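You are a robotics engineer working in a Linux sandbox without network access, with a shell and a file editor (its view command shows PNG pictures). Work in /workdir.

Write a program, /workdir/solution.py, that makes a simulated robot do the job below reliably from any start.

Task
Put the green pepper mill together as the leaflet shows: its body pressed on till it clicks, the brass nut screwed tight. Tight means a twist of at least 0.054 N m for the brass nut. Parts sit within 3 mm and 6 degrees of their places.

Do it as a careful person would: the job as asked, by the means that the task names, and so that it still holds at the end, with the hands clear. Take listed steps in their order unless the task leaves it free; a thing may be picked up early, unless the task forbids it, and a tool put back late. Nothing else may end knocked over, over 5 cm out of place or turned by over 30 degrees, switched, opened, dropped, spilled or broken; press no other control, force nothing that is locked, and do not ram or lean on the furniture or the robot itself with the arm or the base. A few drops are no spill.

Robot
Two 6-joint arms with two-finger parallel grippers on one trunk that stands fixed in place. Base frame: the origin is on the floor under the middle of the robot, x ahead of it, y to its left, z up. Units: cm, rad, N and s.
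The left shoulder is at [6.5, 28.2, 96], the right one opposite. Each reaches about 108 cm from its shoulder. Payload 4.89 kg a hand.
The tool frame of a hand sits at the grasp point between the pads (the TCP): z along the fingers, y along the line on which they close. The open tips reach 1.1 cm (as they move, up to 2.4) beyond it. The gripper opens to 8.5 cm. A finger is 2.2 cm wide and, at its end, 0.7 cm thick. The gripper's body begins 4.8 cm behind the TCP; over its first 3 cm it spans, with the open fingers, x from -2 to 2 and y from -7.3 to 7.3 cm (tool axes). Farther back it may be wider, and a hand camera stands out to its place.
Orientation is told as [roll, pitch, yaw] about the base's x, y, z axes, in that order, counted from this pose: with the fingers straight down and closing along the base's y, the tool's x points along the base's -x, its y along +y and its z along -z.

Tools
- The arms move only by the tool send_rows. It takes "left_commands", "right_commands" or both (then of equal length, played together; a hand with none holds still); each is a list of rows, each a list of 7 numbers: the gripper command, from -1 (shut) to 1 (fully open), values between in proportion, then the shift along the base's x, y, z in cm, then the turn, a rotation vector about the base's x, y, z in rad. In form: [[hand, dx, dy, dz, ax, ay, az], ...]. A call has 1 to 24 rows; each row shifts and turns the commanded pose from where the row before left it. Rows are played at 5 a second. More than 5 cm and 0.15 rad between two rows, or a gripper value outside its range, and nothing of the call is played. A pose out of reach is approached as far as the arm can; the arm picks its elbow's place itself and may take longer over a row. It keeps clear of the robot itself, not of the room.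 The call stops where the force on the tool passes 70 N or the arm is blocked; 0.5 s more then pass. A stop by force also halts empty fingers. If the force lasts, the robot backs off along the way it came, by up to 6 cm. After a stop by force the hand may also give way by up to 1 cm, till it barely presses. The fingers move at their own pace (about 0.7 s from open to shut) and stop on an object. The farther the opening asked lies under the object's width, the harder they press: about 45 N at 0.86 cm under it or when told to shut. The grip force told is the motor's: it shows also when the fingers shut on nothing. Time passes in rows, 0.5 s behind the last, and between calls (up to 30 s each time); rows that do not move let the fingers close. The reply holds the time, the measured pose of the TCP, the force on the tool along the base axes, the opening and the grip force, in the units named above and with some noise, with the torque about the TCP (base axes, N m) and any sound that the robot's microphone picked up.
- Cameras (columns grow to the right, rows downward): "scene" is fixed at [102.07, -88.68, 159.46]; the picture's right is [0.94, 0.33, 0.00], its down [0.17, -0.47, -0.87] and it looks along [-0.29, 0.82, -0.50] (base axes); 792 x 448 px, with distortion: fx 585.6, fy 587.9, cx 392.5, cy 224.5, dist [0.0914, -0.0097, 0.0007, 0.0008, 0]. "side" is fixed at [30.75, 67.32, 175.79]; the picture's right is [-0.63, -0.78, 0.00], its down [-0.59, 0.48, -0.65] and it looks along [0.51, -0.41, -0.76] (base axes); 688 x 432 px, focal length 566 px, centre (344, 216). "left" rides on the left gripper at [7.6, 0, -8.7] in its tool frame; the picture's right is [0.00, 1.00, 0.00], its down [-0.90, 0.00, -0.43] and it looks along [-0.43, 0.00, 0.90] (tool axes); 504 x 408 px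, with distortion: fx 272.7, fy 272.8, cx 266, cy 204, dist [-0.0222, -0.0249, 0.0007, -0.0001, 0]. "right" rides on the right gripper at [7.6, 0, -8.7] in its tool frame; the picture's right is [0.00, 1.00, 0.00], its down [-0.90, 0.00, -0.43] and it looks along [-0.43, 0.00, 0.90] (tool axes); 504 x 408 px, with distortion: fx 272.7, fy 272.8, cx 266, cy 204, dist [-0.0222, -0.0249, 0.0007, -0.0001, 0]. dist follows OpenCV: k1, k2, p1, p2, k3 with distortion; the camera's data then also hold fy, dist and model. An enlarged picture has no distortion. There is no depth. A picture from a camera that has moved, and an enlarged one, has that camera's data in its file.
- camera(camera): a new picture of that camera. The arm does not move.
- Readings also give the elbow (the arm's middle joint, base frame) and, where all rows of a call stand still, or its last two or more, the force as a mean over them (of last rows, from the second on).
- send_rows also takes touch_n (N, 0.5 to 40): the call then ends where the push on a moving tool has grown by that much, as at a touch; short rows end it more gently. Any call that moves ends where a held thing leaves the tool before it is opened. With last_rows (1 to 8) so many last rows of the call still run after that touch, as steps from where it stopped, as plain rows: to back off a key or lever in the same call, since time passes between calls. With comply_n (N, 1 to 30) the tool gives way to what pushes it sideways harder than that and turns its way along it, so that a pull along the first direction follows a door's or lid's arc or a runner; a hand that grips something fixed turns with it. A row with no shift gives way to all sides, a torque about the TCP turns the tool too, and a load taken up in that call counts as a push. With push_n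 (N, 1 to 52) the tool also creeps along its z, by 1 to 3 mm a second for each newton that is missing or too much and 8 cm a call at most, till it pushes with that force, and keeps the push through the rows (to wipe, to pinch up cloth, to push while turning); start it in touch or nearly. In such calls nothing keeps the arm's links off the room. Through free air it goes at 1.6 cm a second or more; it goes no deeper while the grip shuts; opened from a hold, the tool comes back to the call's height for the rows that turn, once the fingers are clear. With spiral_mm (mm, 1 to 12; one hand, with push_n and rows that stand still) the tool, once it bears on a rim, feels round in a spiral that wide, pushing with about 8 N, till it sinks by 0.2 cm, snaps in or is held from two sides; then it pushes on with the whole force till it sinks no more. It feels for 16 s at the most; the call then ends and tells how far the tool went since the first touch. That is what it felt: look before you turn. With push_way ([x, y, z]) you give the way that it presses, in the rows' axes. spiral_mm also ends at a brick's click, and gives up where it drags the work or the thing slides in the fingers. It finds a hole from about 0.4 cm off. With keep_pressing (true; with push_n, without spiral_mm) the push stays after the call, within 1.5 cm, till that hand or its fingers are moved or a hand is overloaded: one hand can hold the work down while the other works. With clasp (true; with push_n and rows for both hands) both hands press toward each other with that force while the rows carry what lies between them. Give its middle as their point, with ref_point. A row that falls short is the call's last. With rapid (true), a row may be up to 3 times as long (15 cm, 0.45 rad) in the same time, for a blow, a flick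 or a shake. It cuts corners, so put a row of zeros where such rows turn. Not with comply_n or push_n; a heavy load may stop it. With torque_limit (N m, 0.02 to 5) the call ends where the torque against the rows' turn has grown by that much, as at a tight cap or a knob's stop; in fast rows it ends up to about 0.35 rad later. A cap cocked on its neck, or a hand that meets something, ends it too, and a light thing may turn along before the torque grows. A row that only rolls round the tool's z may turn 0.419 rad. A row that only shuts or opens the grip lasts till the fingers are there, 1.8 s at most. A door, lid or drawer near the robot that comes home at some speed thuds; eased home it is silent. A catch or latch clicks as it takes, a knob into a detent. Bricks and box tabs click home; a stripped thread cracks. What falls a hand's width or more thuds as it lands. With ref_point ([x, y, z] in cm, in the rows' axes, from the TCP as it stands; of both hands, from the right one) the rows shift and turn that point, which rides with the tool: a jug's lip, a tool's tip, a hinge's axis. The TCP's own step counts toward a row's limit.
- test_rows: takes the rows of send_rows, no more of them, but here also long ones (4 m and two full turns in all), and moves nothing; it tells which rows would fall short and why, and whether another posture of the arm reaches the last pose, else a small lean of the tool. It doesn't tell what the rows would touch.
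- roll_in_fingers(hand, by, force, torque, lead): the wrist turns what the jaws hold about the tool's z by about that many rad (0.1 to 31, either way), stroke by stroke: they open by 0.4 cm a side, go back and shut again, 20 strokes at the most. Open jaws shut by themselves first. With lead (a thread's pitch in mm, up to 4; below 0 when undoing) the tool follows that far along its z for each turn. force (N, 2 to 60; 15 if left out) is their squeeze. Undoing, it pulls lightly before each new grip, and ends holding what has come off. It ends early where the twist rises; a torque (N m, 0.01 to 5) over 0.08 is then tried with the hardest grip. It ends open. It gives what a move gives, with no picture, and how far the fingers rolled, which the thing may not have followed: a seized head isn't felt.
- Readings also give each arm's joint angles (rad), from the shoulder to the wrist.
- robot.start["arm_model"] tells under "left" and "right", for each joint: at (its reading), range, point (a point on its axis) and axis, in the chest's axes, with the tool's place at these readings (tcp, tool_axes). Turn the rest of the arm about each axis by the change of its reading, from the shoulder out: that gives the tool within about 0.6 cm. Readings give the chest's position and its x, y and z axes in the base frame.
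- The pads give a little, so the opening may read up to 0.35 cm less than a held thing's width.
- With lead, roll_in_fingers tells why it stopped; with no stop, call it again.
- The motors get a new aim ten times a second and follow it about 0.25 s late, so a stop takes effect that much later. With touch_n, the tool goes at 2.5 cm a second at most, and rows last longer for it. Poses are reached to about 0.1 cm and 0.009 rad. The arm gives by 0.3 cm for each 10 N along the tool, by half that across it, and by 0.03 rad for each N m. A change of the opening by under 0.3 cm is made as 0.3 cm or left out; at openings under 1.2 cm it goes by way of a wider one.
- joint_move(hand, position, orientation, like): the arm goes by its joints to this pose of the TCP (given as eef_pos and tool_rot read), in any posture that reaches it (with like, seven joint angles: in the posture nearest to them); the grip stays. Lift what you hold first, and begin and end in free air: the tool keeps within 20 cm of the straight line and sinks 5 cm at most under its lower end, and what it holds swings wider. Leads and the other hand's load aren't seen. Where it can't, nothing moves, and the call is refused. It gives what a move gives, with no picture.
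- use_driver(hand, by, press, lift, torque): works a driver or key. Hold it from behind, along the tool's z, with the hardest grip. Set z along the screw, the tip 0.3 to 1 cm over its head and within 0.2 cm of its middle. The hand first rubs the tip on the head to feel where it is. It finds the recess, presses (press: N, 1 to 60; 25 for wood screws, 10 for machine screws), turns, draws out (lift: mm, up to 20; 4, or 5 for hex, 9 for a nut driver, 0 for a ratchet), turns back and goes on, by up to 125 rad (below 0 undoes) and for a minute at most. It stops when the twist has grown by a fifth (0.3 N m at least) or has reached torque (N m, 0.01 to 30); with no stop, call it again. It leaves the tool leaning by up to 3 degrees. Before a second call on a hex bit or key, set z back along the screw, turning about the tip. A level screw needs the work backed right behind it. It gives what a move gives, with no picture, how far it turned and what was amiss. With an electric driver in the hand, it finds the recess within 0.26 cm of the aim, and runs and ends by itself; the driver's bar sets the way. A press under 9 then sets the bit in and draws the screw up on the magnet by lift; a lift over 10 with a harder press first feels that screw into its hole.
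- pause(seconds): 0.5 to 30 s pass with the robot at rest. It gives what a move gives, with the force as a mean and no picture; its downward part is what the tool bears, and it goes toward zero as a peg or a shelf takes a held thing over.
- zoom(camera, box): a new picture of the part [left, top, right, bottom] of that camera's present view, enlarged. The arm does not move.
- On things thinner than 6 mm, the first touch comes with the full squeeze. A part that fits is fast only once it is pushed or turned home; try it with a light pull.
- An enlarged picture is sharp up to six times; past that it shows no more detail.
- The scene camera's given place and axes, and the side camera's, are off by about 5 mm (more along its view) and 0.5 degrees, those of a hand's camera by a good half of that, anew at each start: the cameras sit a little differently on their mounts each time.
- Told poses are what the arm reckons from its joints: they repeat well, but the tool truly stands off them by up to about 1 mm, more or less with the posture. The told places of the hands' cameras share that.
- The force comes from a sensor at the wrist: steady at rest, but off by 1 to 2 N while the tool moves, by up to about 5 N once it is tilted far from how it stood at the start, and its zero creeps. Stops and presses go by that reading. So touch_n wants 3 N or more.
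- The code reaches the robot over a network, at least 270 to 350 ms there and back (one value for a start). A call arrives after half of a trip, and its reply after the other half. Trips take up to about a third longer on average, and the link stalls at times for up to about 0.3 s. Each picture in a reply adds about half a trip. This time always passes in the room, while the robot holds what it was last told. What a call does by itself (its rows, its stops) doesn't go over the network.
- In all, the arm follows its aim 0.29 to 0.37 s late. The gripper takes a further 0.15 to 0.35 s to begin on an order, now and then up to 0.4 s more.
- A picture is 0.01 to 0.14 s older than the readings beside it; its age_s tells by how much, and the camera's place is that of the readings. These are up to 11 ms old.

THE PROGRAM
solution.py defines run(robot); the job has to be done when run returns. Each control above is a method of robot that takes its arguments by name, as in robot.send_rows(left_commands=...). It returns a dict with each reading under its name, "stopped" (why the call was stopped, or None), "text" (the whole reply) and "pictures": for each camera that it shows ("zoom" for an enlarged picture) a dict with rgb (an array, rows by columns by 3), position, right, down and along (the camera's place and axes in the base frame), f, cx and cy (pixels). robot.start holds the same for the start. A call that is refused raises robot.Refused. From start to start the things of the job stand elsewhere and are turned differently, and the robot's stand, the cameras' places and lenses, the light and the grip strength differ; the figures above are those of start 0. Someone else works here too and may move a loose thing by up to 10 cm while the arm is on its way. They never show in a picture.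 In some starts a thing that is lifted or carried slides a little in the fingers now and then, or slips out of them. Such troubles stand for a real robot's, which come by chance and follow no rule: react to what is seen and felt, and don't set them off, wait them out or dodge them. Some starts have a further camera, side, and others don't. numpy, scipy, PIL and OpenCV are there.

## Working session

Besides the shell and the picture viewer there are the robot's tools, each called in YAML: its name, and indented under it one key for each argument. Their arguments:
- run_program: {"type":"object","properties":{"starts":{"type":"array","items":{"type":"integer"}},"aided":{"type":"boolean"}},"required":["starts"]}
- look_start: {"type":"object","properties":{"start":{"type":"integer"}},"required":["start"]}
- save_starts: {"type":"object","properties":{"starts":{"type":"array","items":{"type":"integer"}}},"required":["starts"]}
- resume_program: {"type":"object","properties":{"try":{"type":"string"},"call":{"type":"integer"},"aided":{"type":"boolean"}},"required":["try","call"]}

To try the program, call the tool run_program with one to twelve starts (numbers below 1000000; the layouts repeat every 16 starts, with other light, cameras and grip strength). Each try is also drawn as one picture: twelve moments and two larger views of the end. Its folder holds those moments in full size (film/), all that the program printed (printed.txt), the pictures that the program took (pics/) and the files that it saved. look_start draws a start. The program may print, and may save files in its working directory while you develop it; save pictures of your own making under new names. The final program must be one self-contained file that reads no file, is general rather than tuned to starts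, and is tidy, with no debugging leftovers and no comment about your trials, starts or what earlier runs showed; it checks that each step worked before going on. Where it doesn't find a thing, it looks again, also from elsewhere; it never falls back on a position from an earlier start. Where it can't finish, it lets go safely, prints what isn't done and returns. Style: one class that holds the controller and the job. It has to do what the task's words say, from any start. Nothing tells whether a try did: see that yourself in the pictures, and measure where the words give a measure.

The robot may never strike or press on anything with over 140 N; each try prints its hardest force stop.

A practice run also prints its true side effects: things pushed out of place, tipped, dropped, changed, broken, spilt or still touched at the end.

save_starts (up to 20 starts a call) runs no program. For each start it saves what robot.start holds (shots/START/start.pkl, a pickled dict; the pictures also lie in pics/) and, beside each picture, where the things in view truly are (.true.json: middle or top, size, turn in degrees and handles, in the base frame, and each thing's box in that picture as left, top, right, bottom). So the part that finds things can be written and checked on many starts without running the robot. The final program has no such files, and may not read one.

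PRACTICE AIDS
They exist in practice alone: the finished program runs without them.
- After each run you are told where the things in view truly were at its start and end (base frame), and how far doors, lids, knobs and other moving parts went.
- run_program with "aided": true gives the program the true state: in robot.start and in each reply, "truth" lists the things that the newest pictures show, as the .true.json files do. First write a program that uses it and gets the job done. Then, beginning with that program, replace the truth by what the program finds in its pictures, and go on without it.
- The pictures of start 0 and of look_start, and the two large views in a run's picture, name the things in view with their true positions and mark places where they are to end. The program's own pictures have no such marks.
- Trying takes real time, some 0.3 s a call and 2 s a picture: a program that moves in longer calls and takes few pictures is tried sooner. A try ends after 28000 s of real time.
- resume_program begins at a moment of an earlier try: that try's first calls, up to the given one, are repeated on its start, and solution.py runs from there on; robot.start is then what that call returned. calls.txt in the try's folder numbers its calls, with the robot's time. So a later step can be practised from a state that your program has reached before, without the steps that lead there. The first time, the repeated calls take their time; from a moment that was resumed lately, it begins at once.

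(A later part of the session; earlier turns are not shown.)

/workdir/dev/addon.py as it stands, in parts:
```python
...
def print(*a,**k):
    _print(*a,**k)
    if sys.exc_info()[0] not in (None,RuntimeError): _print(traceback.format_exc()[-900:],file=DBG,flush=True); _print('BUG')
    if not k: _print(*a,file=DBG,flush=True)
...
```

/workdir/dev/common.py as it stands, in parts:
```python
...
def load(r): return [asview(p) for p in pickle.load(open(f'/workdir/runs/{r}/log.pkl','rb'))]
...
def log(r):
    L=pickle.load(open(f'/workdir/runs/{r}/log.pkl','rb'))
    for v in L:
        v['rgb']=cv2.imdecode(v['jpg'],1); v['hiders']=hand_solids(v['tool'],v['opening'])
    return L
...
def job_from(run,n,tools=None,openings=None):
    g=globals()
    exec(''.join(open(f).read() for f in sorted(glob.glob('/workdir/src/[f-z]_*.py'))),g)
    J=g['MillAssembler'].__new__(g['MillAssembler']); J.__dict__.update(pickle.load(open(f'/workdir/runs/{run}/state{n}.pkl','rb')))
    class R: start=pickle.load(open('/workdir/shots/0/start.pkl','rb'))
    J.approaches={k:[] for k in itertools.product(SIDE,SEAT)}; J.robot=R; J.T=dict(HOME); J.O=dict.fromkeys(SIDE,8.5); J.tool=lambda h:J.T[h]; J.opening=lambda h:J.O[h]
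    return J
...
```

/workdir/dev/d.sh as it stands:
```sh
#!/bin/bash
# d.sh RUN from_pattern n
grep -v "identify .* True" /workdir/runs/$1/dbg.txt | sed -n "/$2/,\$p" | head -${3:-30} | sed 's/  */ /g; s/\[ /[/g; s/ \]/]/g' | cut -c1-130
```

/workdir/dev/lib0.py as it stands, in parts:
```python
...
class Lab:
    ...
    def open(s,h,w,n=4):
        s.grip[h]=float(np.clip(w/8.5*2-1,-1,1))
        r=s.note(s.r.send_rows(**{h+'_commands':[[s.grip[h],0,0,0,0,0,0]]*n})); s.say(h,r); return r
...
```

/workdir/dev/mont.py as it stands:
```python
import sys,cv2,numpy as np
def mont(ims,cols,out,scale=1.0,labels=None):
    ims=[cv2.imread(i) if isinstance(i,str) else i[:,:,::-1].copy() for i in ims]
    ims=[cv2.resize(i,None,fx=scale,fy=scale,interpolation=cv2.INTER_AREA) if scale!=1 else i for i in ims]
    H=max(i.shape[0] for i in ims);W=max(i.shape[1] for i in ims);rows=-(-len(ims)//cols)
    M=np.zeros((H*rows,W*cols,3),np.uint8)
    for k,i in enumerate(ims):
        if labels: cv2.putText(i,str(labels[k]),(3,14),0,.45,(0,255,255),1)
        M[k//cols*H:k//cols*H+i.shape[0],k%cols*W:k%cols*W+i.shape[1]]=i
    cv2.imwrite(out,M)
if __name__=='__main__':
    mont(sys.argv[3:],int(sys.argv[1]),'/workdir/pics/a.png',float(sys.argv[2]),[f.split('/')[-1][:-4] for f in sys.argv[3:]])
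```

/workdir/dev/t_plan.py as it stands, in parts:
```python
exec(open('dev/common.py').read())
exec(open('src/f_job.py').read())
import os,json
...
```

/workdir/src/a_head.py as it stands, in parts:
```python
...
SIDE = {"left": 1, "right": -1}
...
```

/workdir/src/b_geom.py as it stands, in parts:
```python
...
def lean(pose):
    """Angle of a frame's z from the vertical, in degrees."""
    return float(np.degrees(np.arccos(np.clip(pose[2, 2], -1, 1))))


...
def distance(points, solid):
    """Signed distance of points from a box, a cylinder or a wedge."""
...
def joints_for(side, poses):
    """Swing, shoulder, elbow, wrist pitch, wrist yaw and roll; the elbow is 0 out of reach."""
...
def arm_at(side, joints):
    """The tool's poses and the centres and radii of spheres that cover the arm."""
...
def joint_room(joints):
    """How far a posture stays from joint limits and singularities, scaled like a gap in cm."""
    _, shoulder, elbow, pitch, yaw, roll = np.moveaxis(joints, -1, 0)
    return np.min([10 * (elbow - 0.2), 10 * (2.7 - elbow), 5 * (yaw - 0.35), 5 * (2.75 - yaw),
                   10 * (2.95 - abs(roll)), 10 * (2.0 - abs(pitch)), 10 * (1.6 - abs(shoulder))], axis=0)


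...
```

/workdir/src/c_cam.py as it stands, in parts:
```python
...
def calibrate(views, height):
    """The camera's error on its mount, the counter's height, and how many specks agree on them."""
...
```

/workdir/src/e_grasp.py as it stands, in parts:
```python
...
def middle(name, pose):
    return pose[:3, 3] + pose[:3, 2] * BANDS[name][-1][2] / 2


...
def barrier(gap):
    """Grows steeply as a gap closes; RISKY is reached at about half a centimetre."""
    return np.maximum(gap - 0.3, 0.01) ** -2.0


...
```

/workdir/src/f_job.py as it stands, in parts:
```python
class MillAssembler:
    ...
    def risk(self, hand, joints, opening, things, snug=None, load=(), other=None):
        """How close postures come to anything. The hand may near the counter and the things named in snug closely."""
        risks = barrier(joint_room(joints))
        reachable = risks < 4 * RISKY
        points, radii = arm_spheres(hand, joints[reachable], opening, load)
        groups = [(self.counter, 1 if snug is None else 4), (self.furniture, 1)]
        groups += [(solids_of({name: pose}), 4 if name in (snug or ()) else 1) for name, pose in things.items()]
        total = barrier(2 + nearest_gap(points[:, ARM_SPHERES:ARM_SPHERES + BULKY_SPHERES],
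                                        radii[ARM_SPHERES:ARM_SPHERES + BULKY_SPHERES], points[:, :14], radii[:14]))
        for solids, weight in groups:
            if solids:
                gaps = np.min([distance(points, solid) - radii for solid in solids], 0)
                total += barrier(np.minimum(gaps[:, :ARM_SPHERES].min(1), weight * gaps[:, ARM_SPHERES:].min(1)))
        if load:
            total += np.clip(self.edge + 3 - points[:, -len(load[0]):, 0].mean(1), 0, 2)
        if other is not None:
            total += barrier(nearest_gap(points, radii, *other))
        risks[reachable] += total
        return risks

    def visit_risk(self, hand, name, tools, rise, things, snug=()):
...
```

run_program:
  starts: [51,53,55,57,63,65]
  aided: true

```text
start 51: the program ran to its end; ended at 773 s after 322 calls; force stops 0; side effects: none; picture: runs/034_start51/film.png
truly, at the start (base frame, cm): mill foot middle [78.2, -2.5, 91.3], turned 174.0 degrees; mill shaft middle [71.8, -11.9, 99.7], turned -98.0 degrees; grinding ring middle [70.0, -22.2, 90.9], turned 29.0 degrees; mill spring middle [71.8, -5.4, 91.2], turned 11.0 degrees; shaft guide middle [79.5, -10.3, 91.3], turned 3.0 degrees; green mill top middle [69.2, 11.4, 92.2], turned 39.0 degrees; green mill body middle [79.9, 10.8, 92.7], turned -49.0 degrees; brass nut middle [67.6, 2.9, 90.8], turned 62.0 degrees; shaft rack middle [71.8, -11.9, 90.9], turned -98.0 degrees; dish cloth middle [76.7, -38.2, 90.1], its own corners [[64.6, -25.8, 90.3], [64.1, -49.5, 90.1], [88.0, -50.1, 90.1], [88.5, -26.4, 90.1]], 100% lying open
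truly, at the end (base frame, cm): mill foot middle [80.7, -18.7, 91.3], turned 55.0 degrees; mill shaft middle [80.7, -18.7, 99.6], turned -74.0 degrees; grinding ring middle [80.7, -18.7, 92.5], turned 29.0 degrees; mill spring middle [80.8, -18.7, 94.4], turned -64.0 degrees; shaft guide middle [80.7, -18.7, 102.9], turned 46.0 degrees; green mill top middle [80.7, -18.7, 105.3], turned -74.0 degrees; green mill body middle [80.7, -18.7, 97.2], turned -92.0 degrees; brass nut middle [80.7, -18.7, 108.3], turned 48.0 degrees
truly, parts that move: salt mill nut turns from 0 (shut) to 180 (open) degrees: 0 at the start, 0 to 0 on the way, 0 at the end; salt mill head turns from 0 (shut) to 360 (open) degrees: 0 at the start, 0 to 0 on the way, 0 at the end; kitchen scale tare button slides from 0 (shut) to 2 (open) mm: -0 at the start, -0 to -0 on the way, -0 at the end; kettle switch turns from 0 (shut) to 14 (open) degrees: 0 at the start, 0 to 0 on the way, 0 at the end; kettle lid turns from 0 (shut) to 82 (open) degrees: -0 at the start, -0 to -0 on the way, -0 at the end
Trouble: an arm was blocked.

start 53: the program ran to its end; ended at 414 s after 217 calls; force stops 0; side effects: gm shaft on the floor; picture: runs/034_start53/film.png
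truly, at the start (base frame, cm): mill foot middle [71.5, -4.8, 91.3], turned 35.0 degrees; mill shaft middle [72.2, -25.5, 99.7], turned -103.0 degrees; grinding ring middle [73.2, -16.4, 90.9], turned -54.0 degrees; mill spring middle [62.6, -2.3, 91.2], turned 59.0 degrees; shaft guide middle [62.4, -18.2, 91.3], turned 137.0 degrees; green mill top middle [57.0, -3.1, 92.2], turned -80.0 degrees; green mill body middle [71.9, 6.0, 95.6], turned -101.0 degrees; brass nut middle [61.8, -25.2, 90.8], turned 106.0 degrees; dish cloth middle [66.7, -43.2, 90.1], its own corners [[54.6, -30.8, 90.3], [54.1, -54.4, 90.1], [78.0, -55.1, 90.1], [78.5, -31.4, 90.1]], 100% lying open; leaflet middle [66.2, 32.8, 103.3], turned -89.0 degrees; shaft rack middle [72.2, -25.5, 90.9], turned -103.0 degrees
truly, at the end (base frame, cm): mill foot middle [71.5, -4.8, 91.3], turned 35.0 degrees; mill shaft middle [44.5, 1.4, 0.7], turned -72.0 degrees; grinding ring middle [73.2, -16.4, 90.9], turned -54.0 degrees; mill spring middle [62.6, -2.3, 91.2], turned 59.0 degrees; shaft guide middle [62.4, -18.2, 91.3], turned 137.0 degrees; green mill top middle [57.0, -3.1, 92.2], turned -80.0 degrees; green mill body middle [71.9, 6.0, 95.6], turned -101.0 degrees; brass nut middle [61.8, -25.2, 90.8], turned 106.0 degrees; leaflet middle [66.3, 32.9, 103.3], turned -88.0 degrees
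truly, parts that move: salt mill nut turns from 0 (shut) to 180 (open) degrees: 0 at the start, 0 to 0 on the way, 0 at the end; salt mill head turns from 0 (shut) to 360 (open) degrees: 0 at the start, 0 to 0 on the way, 0 at the end; kitchen scale tare button slides from 0 (shut) to 2 (open) mm: -0 at the start, -0 to -0 on the way, -0 at the end; kettle switch turns from 0 (shut) to 14 (open) degrees: 0 at the start, 0 to 0 on the way, 0 at the end
Trouble: TEST DROP.
Trouble: the shaft can't be seen.
Trouble: the shaft can't be seen.
Trouble: the shaft can't be seen.
Trouble: the shaft can't be seen.
Not done: put on the shaft, put on the ring, put on the spring, put on the body, press the body home, put on the guide, put on the top, put on the nut, tighten the nut.

start 55: the program ran to its end; ended at 774 s after 329 calls; force stops 0; side effects: none; picture: runs/034_start55/film.png
truly, at the start (base frame, cm): mill foot middle [76.4, 5.6, 91.3], turned -88.0 degrees; mill shaft middle [78.6, -4.8, 99.7], turned -103.0 degrees; grinding ring middle [70.1, -6.2, 90.9], turned -165.0 degrees; mill spring middle [71.2, -1.2, 91.2], turned -157.0 degrees; shaft guide middle [63.6, 0.4, 91.3], turned 133.0 degrees; green mill top middle [70.6, 16.2, 92.2], turned 166.0 degrees; green mill body middle [80.0, 14.0, 95.6], turned -90.0 degrees; brass nut middle [65.2, -18.6, 90.8], turned 117.0 degrees; dish cloth middle [71.7, -33.2, 90.1], its own corners [[59.6, -20.8, 90.3], [59.1, -44.5, 90.1], [83.0, -45.1, 90.1], [83.5, -21.4, 90.1]], 100% lying open; shaft rack middle [78.6, -4.8, 90.9], turned -103.0 degrees
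truly, at the end (base frame, cm): mill foot middle [77.4, -14.9, 91.3], turned -43.0 degrees; mill shaft middle [77.5, -14.9, 99.6], turned -129.0 degrees; grinding ring middle [77.4, -14.9, 92.5], turned -150.0 degrees; mill spring middle [77.4, -14.9, 94.4], turned -158.0 degrees; shaft guide middle [77.5, -14.9, 102.9], turned -81.0 degrees; green mill top middle [77.5, -14.9, 105.3], turned 142.0 degrees; green mill body middle [77.4, -14.9, 97.2], turned -106.0 degrees; brass nut middle [77.5, -14.9, 108.3], turned -178.0 degrees; leaflet middle [71.0, 44.6, 103.3], turned -86.0 degrees
truly, parts that move: salt mill nut turns from 0 (shut) to 180 (open) degrees: 0 at the start, 0 to 0 on the way, 0 at the end; salt mill head turns from 0 (shut) to 360 (open) degrees: 0 at the start, 0 to 0 on the way, 0 at the end; kitchen scale tare button slides from 0 (shut) to 2 (open) mm: -0 at the start, -0 to -0 on the way, -0 at the end; kettle switch turns from 0 (shut) to 14 (open) degrees: 0 at the start, 0 to 0 on the way, 0 at the end; kettle lid turns from 0 (shut) to 82 (open) degrees: -0 at the start, -0 to -0 on the way, -0 at the end
Trouble: an arm was blocked.

start 57: the program ran to its end; ended at 945 s after 421 calls; force stops 0; side effects: none; picture: runs/034_start57/film.png
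truly, at the start (base frame, cm): mill foot middle [65.4, 13.0, 91.3], turned 62.0 degrees; mill shaft middle [73.6, -5.1, 99.7], turned -122.0 degrees; grinding ring middle [57.2, 14.9, 90.9], turned 162.0 degrees; mill spring middle [72.6, 2.8, 91.2], turned 71.0 degrees; shaft guide middle [64.1, 0.4, 91.3], turned 71.0 degrees; green mill top middle [65.7, 22.3, 92.2], turned 9.0 degrees; green mill body middle [74.7, 21.1, 95.6], turned -87.0 degrees; brass nut middle [57.5, 4.0, 90.8], turned -60.0 degrees; leaflet middle [68.0, 49.0, 103.3], turned -90.0 degrees; shaft rack middle [73.6, -5.1, 90.9], turned -122.0 degrees; dish cloth middle [66.7, -28.2, 90.1], its own corners [[54.6, -15.8, 90.3], [54.1, -39.5, 90.1], [78.0, -40.1, 90.1], [78.5, -16.4, 90.1]], 100% lying open
truly, at the end (base frame, cm): mill foot middle [60.8, -8.0, 91.3], turned 47.0 degrees; mill shaft middle [60.8, -8.0, 99.6], turned -120.0 degrees; grinding ring middle [60.8, -8.0, 92.5], turned 99.0 degrees; mill spring middle [60.8, -8.0, 94.4], turned 121.0 degrees; shaft guide middle [60.8, -8.0, 102.9], turned -169.0 degrees; green mill top middle [60.8, -8.0, 105.3], turned -117.0 degrees; green mill body middle [60.8, -8.0, 97.2], turned -146.0 degrees; brass nut middle [60.8, -8.0, 108.3], turned -151.0 degrees; leaflet middle [68.0, 49.0, 103.3], turned -90.0 degrees; dish cloth middle [66.7, -28.2, 90.1], its own corners [[54.6, -15.8, 90.3], [54.1, -39.5, 90.1], [78.0, -40.1, 90.1], [78.5, -16.4, 90.1]], 100% lying open
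truly, parts that move: salt mill nut turns from 0 (shut) to 180 (open) degrees: 0 at the start, 0 to 0 on the way, 0 at the end; salt mill head turns from 0 (shut) to 360 (open) degrees: 0 at the start, 0 to 0 on the way, 0 at the end; kitchen scale tare button slides from 0 (shut) to 2 (open) mm: -0 at the start, -0 to -0 on the way, -0 at the end
Trouble: TEST DROP.
Trouble: the ring didn't stay where it was put.

start 63: the program ran to its end; ended at 736 s after 297 calls; force stops 0; side effects: none; picture: runs/034_start63/film.png
truly, at the start (base frame, cm): mill foot middle [77.7, -9.1, 91.3], turned -4.0 degrees; mill shaft middle [79.8, -17.5, 99.7], turned -90.0 degrees; grinding ring middle [68.9, -26.8, 90.9], turned 148.0 degrees; mill spring middle [69.3, -2.4, 91.2], turned -173.0 degrees; shaft guide middle [62.4, -14.7, 91.3], turned -97.0 degrees; green mill top middle [68.7, 7.4, 92.2], turned 8.0 degrees; green mill body middle [78.1, 6.9, 92.7], turned -175.0 degrees; brass nut middle [71.1, -18.0, 90.8], turned 110.0 degrees; leaflet middle [71.1, 33.1, 103.3], turned -90.0 degrees; dish cloth middle [71.7, -43.2, 90.1], its own corners [[59.6, -30.8, 90.3], [59.1, -54.5, 90.1], [83.0, -55.1, 90.1], [83.5, -31.4, 90.1]], 100% lying open
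truly, at the end (base frame, cm): mill foot middle [77.7, -9.0, 91.3], turned -4.0 degrees; mill shaft middle [77.8, -9.0, 99.6], turned -87.0 degrees; grinding ring middle [77.7, -9.1, 92.5], turned -122.0 degrees; mill spring middle [77.8, -9.1, 94.4], turned 175.0 degrees; shaft guide middle [77.8, -9.0, 102.9], turned -87.0 degrees; green mill top middle [77.8, -9.0, 105.3], turned 3.0 degrees; green mill body middle [77.7, -9.0, 97.2], turned -166.0 degrees; brass nut middle [77.8, -9.0, 108.3], turned 123.0 degrees; leaflet middle [71.1, 33.1, 103.3], turned -90.0 degrees
truly, parts that move: salt mill nut turns from 0 (shut) to 180 (open) degrees: 0 at the start, 0 to 0 on the way, 0 at the end; salt mill head turns from 0 (shut) to 360 (open) degrees: 0 at the start, 0 to 0 on the way, 0 at the end; kitchen scale tare button slides from 0 (shut) to 2 (open) mm: -0 at the start, -0 to -0 on the way, -0 at the end
Trouble: the right arm can't go there.

start 65: the program ran to its end; ended at 927 s after 406 calls; force stops 0; side effects: none; picture: runs/034_start65/film.png
truly, at the start (base frame, cm): mill foot middle [71.3, 0.0, 91.3], turned -156.0 degrees; mill shaft middle [75.5, -10.0, 99.7], turned -90.0 degrees; grinding ring middle [73.6, -17.8, 90.9], turned -76.0 degrees; mill spring middle [64.6, -3.7, 91.2], turned -131.0 degrees; shaft guide middle [61.8, -9.8, 91.3], turned 154.0 degrees; green mill top middle [72.0, 11.0, 92.2], turned -32.0 degrees; green mill body middle [56.5, 17.5, 92.7], turned -53.0 degrees; brass nut middle [60.1, -16.7, 90.8], turned -128.0 degrees; dish cloth middle [66.7, -33.2, 90.1], its own corners [[54.6, -20.8, 90.3], [54.1, -44.4, 90.1], [78.0, -45.1, 90.1], [78.5, -21.4, 90.1]], 100% lying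 open; leaflet middle [65.2, 46.9, 103.3], turned -88.0 degrees; shaft rack middle [75.5, -10.0, 90.9], turned -90.0 degrees
truly, at the end (base frame, cm): mill foot middle [70.4, 1.9, 91.3], turned -178.0 degrees; mill shaft middle [70.5, 1.9, 99.6], turned -71.0 degrees; grinding ring middle [70.4, 1.8, 92.5], turned -51.0 degrees; mill spring middle [70.4, 1.8, 94.4], turned -80.0 degrees; shaft guide middle [70.5, 1.9, 102.9], turned 171.0 degrees; green mill top middle [70.5, 1.9, 105.3], turned -161.0 degrees; green mill body middle [70.4, 1.9, 97.2], turned -168.0 degrees; brass nut middle [70.5, 1.9, 108.3], turned 74.0 degrees; leaflet middle [65.2, 46.9, 103.3], turned -88.0 degrees; dish cloth middle [66.7, -33.2, 90.1], its own corners [[54.6, -20.8, 90.3], [54.1, -44.4, 90.1], [78.0, -45.1, 90.1], [78.5, -21.4, 90.1]], 100% lying open
truly, parts that move: salt mill nut turns from 0 (shut) to 180 (open) degrees: 0 at the start, 0 to 0 on the way, 0 at the end; salt mill head turns from 0 (shut) to 360 (open) degrees: 0 at the start, 0 to 0 on the way, 0 at the end; kitchen scale tare button slides from 0 (shut) to 2 (open) mm: -0 at the start, -0 to -0 on the way, -0 at the end; kettle switch turns from 0 (shut) to 14 (open) degrees: 0 at the start, 0 to 0 on the way, 0 at the end
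Trouble: TEST DROP.
Trouble: the ring slipped out of the fingers.
```

```bash
cd /workdir && for s in 51 55; do grep -B5 -A4 "arm was blocked" runs/034_start$s/dbg.txt | grep -v "identify .* True" | sed 's/  */ /g' | cut -c1-170; echo; done; grep -B6 -A2 "can't go there" runs/034_start63/dbg.txt | sed 's/  */ /g' | cut -c1-150; echo;  grep -B8 -A2 "slipped" runs/034_start65/dbg.txt | sed 's/  */ /g' | cut -c1-150; grep DROPS runs/034*/dbg.txt
```

```text
[255|484] pick nut right tilt 20 world 20 [67.44 2.83 93.19]
 track nut #87 [0.78 0.78] err[-0.21 -0.09 0.2 ] lean 0/0
 track nut #88 [0.76 0.77] err[-0.18 -0.07 0.07] lean 0/0
 track nut #89 [0.75 0.79] err[-0.17 -0.06 0.06] lean 0/0
 opening 2.2 27.2
 stopped send_rows stopped in row 5 (right hand): the arm was blocked; the commanded pose is now the measured one
Trouble: an arm was blocked.
 hold #91 [0.92 0.92 0.92] [-0.01 0. -0. ] 0.0 err[-0.18 -0.03 0.01] lean 91/91
 track foot #92 [0.51 0.52] err[-0.21 -0.13 0.13] lean 0/0
 track foot #93 [0.5 0.47] err[-0.24 -0.12 0.15] lean 0/0
 hold #94 [0.88 0.88 0.88] [-0.01 -0. -0. ] 0.0 err[-0.17 -0.07 0.05] lean 0/0

[91|172] pick ring right tilt 42 world 42 [69.52 -6.58 93.55]
 track ring #39 [0.89 0.89] err[-0.09 -0.16 0.09] lean 0/0
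 track ring #40 [0.85 0.86] err[-0.06 -0.15 0.04] lean 0/0
 track ring #41 [0.83 0.81] err[-0.05 -0.15 0.03] lean 0/0
 opening 3.49 33.7
 stopped send_rows stopped in row 4 (right hand): the arm was blocked (forearm on something outside); the commanded pose is now the measured one
Trouble: an arm was blocked.
 hold #43 [0.74 0.74 0.74] [-0. 0. 0.] 0.0 err[-0.14 -0.2 0.04] lean 90/90
 track foot #44 [0.46 0.46] err[-0.08 -0.17 0.08] lean 0/0
 track foot #45 [0.43 0.41] err[-0.07 -0.15 0.06] lean 0/0
 hold #46 [0.66 0.66 0.68] [ 0. -0. 0.] 0.0 err[-0.1 -0.14 0.08] lean 0/0

[63|126] == add ring
[63|126] pick ring right tilt 42 world 42 [ 68.16 -26.73 93.56]
 track ring #30 [0.89 0.89] err[-0.17 0. 0.07] lean 0/0
 track ring #31 [0.86 0.89] err[-0.12 0.01 -0.01] lean 0/0
 track ring #32 [0.79 0.77] err[-0.14 0.01 0.02] lean 0/0
 opening 3.6 33.2
Trouble: the right arm can't go there.
 hold #34 [0.8 0.8 0.8] [-0. -0. -0.] 0.0 err[-0.15 -0.04 0.05] lean 0/0
 track foot #35 [0.42 0.42] err[-0.15 -0.12 0.1 ] lean 0/0

 [127|232] lowered, short -0.07 [-0.4, -1.2, 0.9] [70.3 1.86 90.61]
 [130|236] seated shaft True #56 [0.55] err[-0.2 -0.04 0.01] lean 0/0
[130|236] == add ring
[130|236] pick ring right tilt 42 world 42 [ 72.77 -18.25 93.57]
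 track ring #57 [0.9 0.9] err[-0.17 -0.02 0.05] lean 0/0
 track ring #58 [0.89 0.89] err[-0.14 -0.01 0.01] lean 0/0
 track ring #59 [0.85 0.8 ] err[-0.15 -0.01 0.02] lean 0/0
 stopped send_rows stopped in row 3 (right hand): the held thing left the tool; the commanded pose is now the measured one
Trouble: the ring slipped out of the fingers.
[158|288] identify body True #66+1 [0.86 0.86] err[-0.16 -0.11 0.04] lean 91/91
[160|290] identify top True #67+1 [0.65 0.65] err[-0.22 -0.13 0.09] lean 0/0
runs/034_start51/dbg.txt:DROPS {'nut': (90, 1.8)}
runs/034_start53/dbg.txt:DROPS {'shaft': (0, 11)}
runs/034_start55/dbg.txt:DROPS {'ring': (90, 2.4)}
runs/034_start57/dbg.txt:DROPS {'ring': (90, 2.4)}
runs/034_start63/dbg.txt:DROPS {'ring': (90, 2.4)}
runs/034_start65/dbg.txt:DROPS {'shaft': (0, 11)}
```

```bash
cd /workdir && cat > /tmp/a.py <<'E'
exec(open('/workdir/dev/common.py').read())
for r,i in (('034_start55',43),('034_start51',91)):
    L=log(r); J=job_from(r,sorted(int(f.split('state')[1][:-4]) for f in glob.glob(f'runs/{r}/state*.pkl'))[0])
    v=L[i]; t=v['tool']; s=SIDE[v['hand']]; j=joints_for(s,t); _,c,rr=arm_at(s,j); g=distance(c,J.counter[0])-rr
    n,h=v['held'][v['hand']]
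    print(r,J.edge,t[:3,3],180-lean(t),j,'part',middle(n,t@h),'origin z',(t@h)[2,3],'room',joint_room(j)); print(g); print(c[[9,13,26]])
    print([round((distance(c,f)-rr).min(),1) for f in J.furniture])
E
python /tmp/a.py; sed -n 98,108p runs/034_start55/calls.txt | cut -c1-100
```

```text
034_start55 57.75 [ 64.67  -9.85 109.87] 109.13106545463386 [ 0.12  0.73  1.94 -1.95  1.06 -0.97] part [ 67.26  -9.21 110.23] origin z 110.22565970585684 room 0.4511890428623522
[34.78 30.88 26.98 23.09 19.21 15.34 11.48  7.67  3.94 -0.06  0.3   0.72  1.14  1.5  36.96 37.32 37.7   0.76  4.46  7.58 11.33 11.04 10.09  9.8  10.06 10.69 -1.69]
[[ 51.99 -38.14  92.67]
 [ 50.26 -23.34  92.67]
 [ 53.05 -36.51  90.22]]
[np.float64(28.3), np.float64(35.0), np.float64(38.0)]
034_start51 62.25 [ 71.78  -1.41 106.91] 90.39920518455575 [ 0.08  0.83  1.54 -1.59  0.43  1.59] part [ 71.91   0.88 106.92] origin z 106.92727126064703 room 0.411813037148015
[33.14 29.3  25.48 21.68 17.92 14.23 10.64  7.25  4.25  1.15  1.15  1.15  1.15  1.15 35.25 35.52 35.79 -0.15  4.85  8.35 12.35 11.44 11.46 11.49 11.51 11.53 -0.71]
[[ 64.69 -38.95  96.75]
 [ 63.54 -24.09  96.75]
 [ 66.49 -37.3   94.79]]
[np.float64(20.4), np.float64(27.5), np.float64(27.9)]
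98 187.5 s send_rows
99 191.0 s send_rows
100 191.4 s zoom
101 192.9 s send_rows
102 195.3 s send_rows
103 195.7 s zoom
104 197.4 s send_rows
105 202.5 s send_rows
106 204.0 s send_rows
107 205.1 s send_rows
108 205.5 s zoom
```

```bash
cd /workdir && python - <<'E'
import sys; sys.path.insert(0,'dev'); from sub import sub
sub('src/f_job.py',("""        risks[reachable] += total
        return risks
""","""        risks[reachable] += total
        return np.where(reachable, risks, barrier(0.0))
"""))
E
dev/d.sh 034_start65 "TEST DROP" 26; echo; dev/d.sh 034_start57 "TEST DROP" 50 | grep -E "pick|Troub|lowered|seated" | head; grep -h -A30 "== tighten" runs/034_start{51,55,65}/dbg.txt | grep -E "twist|nut |rolled" | sed 's/  */ /g' | cut -c1-100 | tail -14
```

```text
Trouble: TEST DROP.
[77|142] pick shaft right tilt 90 world 3 [65.29 9.75 92.84]
 track shaft #39 [0.59 0.6] err[-0.16 -0.14 0.14] lean 93/93
 track shaft #40 [0.58 0.62] err[-0.16 -0.09 0.04] lean 93/93
 track shaft #41 [0.55 0.55] err[-0.14 -0.09 0.03] lean 93/93
 opening 0.61 35.8
 hold #43 [0.78 0.79 0.79] [0. -0. 0.] 0.0 err[-0.21 0.01 -0.04] lean 93/93
 hold #44 [0.74 0.74 0.75] [-0. -0. 0.] 0.1 err[-0.13 -0.01 0.04] lean 93/93
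 hold #45 [0.79 0.79 0.79] [-0. -0. 0.] 0.0 err[-0.12 -0.08 0.01] lean 93/93
 [98|183] lowered, short 0.00 [-0.5, 0.4, 1.0] [60.5 11.49 91.2]
 track shaft #46 [0.59 0.59] err[-0.14 -0.05 0.11] lean 93/93
[101|186] pick shaft right tilt 50 world 43 [60.46 3.5 92.85]
 track shaft #47 [0.56 0.57] err[-0.04 -0.14 0.23] lean 93/93
 track shaft #48 [0.46 0.42] err[-0.09 -0.04 0.12] lean 93/93
 track shaft #49 [0.45 0.47] err[-0.11 -0.04 0.09] lean 93/93
 opening 0.61 36.9
 hold #51 [0.75 0.75 0.75] [-0. -0. -0.] 0.0 err[-0.12 -0.03 0.04] lean 93/93
 track foot #52 [0.79 0.79] err[-0.15 -0.04 0.05] lean 0/0
 track foot #53 [0.71 0.82] err[-0.2 -0.04 0.05] lean 0/0
 hold #54 [0.46 0.65 0.67] SLID [0.09 -0.01 0.07] 0.0 err[-0.16 -0.08 -0.04] lean 0/0
 hold #55 [0.67 0.67 0.69] [0. 0. 0.] 0.1 err[-0.19 -0.05 0.03] lean 0/0
 [127|232] lowered, short -0.07 [-0.4, -1.2, 0.9] [70.3 1.86 90.61]
 [130|236] seated shaft True #56 [0.55] err[-0.2 -0.04 0.01] lean 0/0
[130|236] == add ring
[130|236] pick ring right tilt 42 world 42 [72.77 -18.25 93.57]
 track ring #57 [0.9 0.9] err[-0.17 -0.02 0.05] lean 0/0

Trouble: TEST DROP.
[129|236] pick ring left tilt 140 world 40 [64.76 7.72 93.]
 [151|281] lowered, short 0.31 [1.1, -0.4, -1.4] [61.36 12.39 91.89]
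Trouble: the ring didn't stay where it was put.
[180|330] pick ring left tilt 50 world 40 [61.86 8.23 93.02]
 [208|385] lowered, short -0.04 [1.4, 0.7, -2.0] [60.71 -8.05 91.69]
 [211|388] seated ring True #86 [0.95] err[-0.09 -0.05 0.09] lean 0/0
[211|388] pick spring right tilt 42 world 42 [71.96 3.49 93.36]
 [236|446] lowered, short 0.05 [-0.3, 1.9, -1.0] [60.64 -7.99 93.24]
 [239|450] seated spring True #92 [0.85] err[-0.26 0.01 0.04] lean 0/0
 twist -0.06 [-0.04, -0.06, 0.08]
 twist -0.06 [-0.12, -0.04, 0.14]
 twist 0.3925 [-0.11, -0.05, -0.01]
 nut [0.77 0.74] [-0.2 -0.17 17.66] err[-0.19 -0.18 0.19] lean 0/0
 nut [0.77 0.74] [ 0.17 0. 18.06] err[ 0.04 -0.05 0.07] lean 0/0
 rolled 18.5 strokes: 7 [70.43, 1.89, 110.65]
 rolled 15.708 strokes: 6 [70.47, 1.88, 110.48]
 rolled 3.735 strokes: 4 stoppe [70.49, 1.88, 110.47]
 stopped roll_in_fingers the twist at the wrist rose to the torque asked for
 twist 0.0 [-0.13, -0.11, 0.03]
 twist -0.06 [-0.1, -0.1, 0.09]
 twist -0.06 [-0.13, -0.08, 0.15]
 twist 0.358 [-0.14, -0.09, 0.05]
 nut [0.8 0.76] [ 0.22 -0.06 17.56] err[-0.01 -0.12 0.07] lean 0/0
```

```bash
cd /workdir
cat > /tmp/a.py <<'E'
exec(open('/workdir/dev/common.py').read())
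import os
o=[]
for r in sorted(glob.glob('runs/03[1-4]_start*')):
    L=pickle.load(open(r+'/log.pkl','rb'))[:11]
    for v in L: v['rgb']=cv2.imdecode(v['jpg'],1)
    for a in (0,6):
        _,lev,n=calibrate(L[a:a+5],90); o.append((n,round(lev,2)))
o.sort(); print([(n,float(l)) for n,l in o[:8]],o[len(o)//2])
V=L[:5]; print([(h,round(calibrate(V,h)[1],2),calibrate(V,h)[2]) for h in (80,84,87,93,96)])
E
python /tmp/a.py; awk 'length>120{print FILENAME":"FNR": "length}' src/*
```

```text
[(559, 90.03), (589, 89.96), (632, 89.95), (641, 90.07), (702, 90.08), (735, 89.96), (736, 89.8), (746, 90.17)] (922, np.float64(89.93))
[(80, np.float64(82.57), 64), (84, np.float64(90.05), 1015), (87, np.float64(90.05), 1015), (93, np.float64(90.05), 1000), (96, np.float64(90.23), 469)]
src/c_cam.py:6: 121
src/d_fit.py:45: 121
src/d_fit.py:99: 125
src/e_find.py:36: 121
src/e_find.py:48: 121
src/e_find.py:49: 123
src/e_grasp.py:127: 126
src/f_job.py:114: 123
src/f_job.py:144: 125
src/g_move.py:5: 133
src/h_look.py:54: 127
src/h_look.py:59: 122
src/h_look.py:68: 122
src/h_look.py:106: 122
src/h_look.py:197: 125
src/h_look.py:222: 126
src/h_look.py:287: 123
src/i_steps.py:15: 127
src/i_steps.py:85: 128
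src/i_steps.py:113: 142
src/i_steps.py:140: 124
src/i_steps.py:238: 128
src/i_steps.py:273: 123
```

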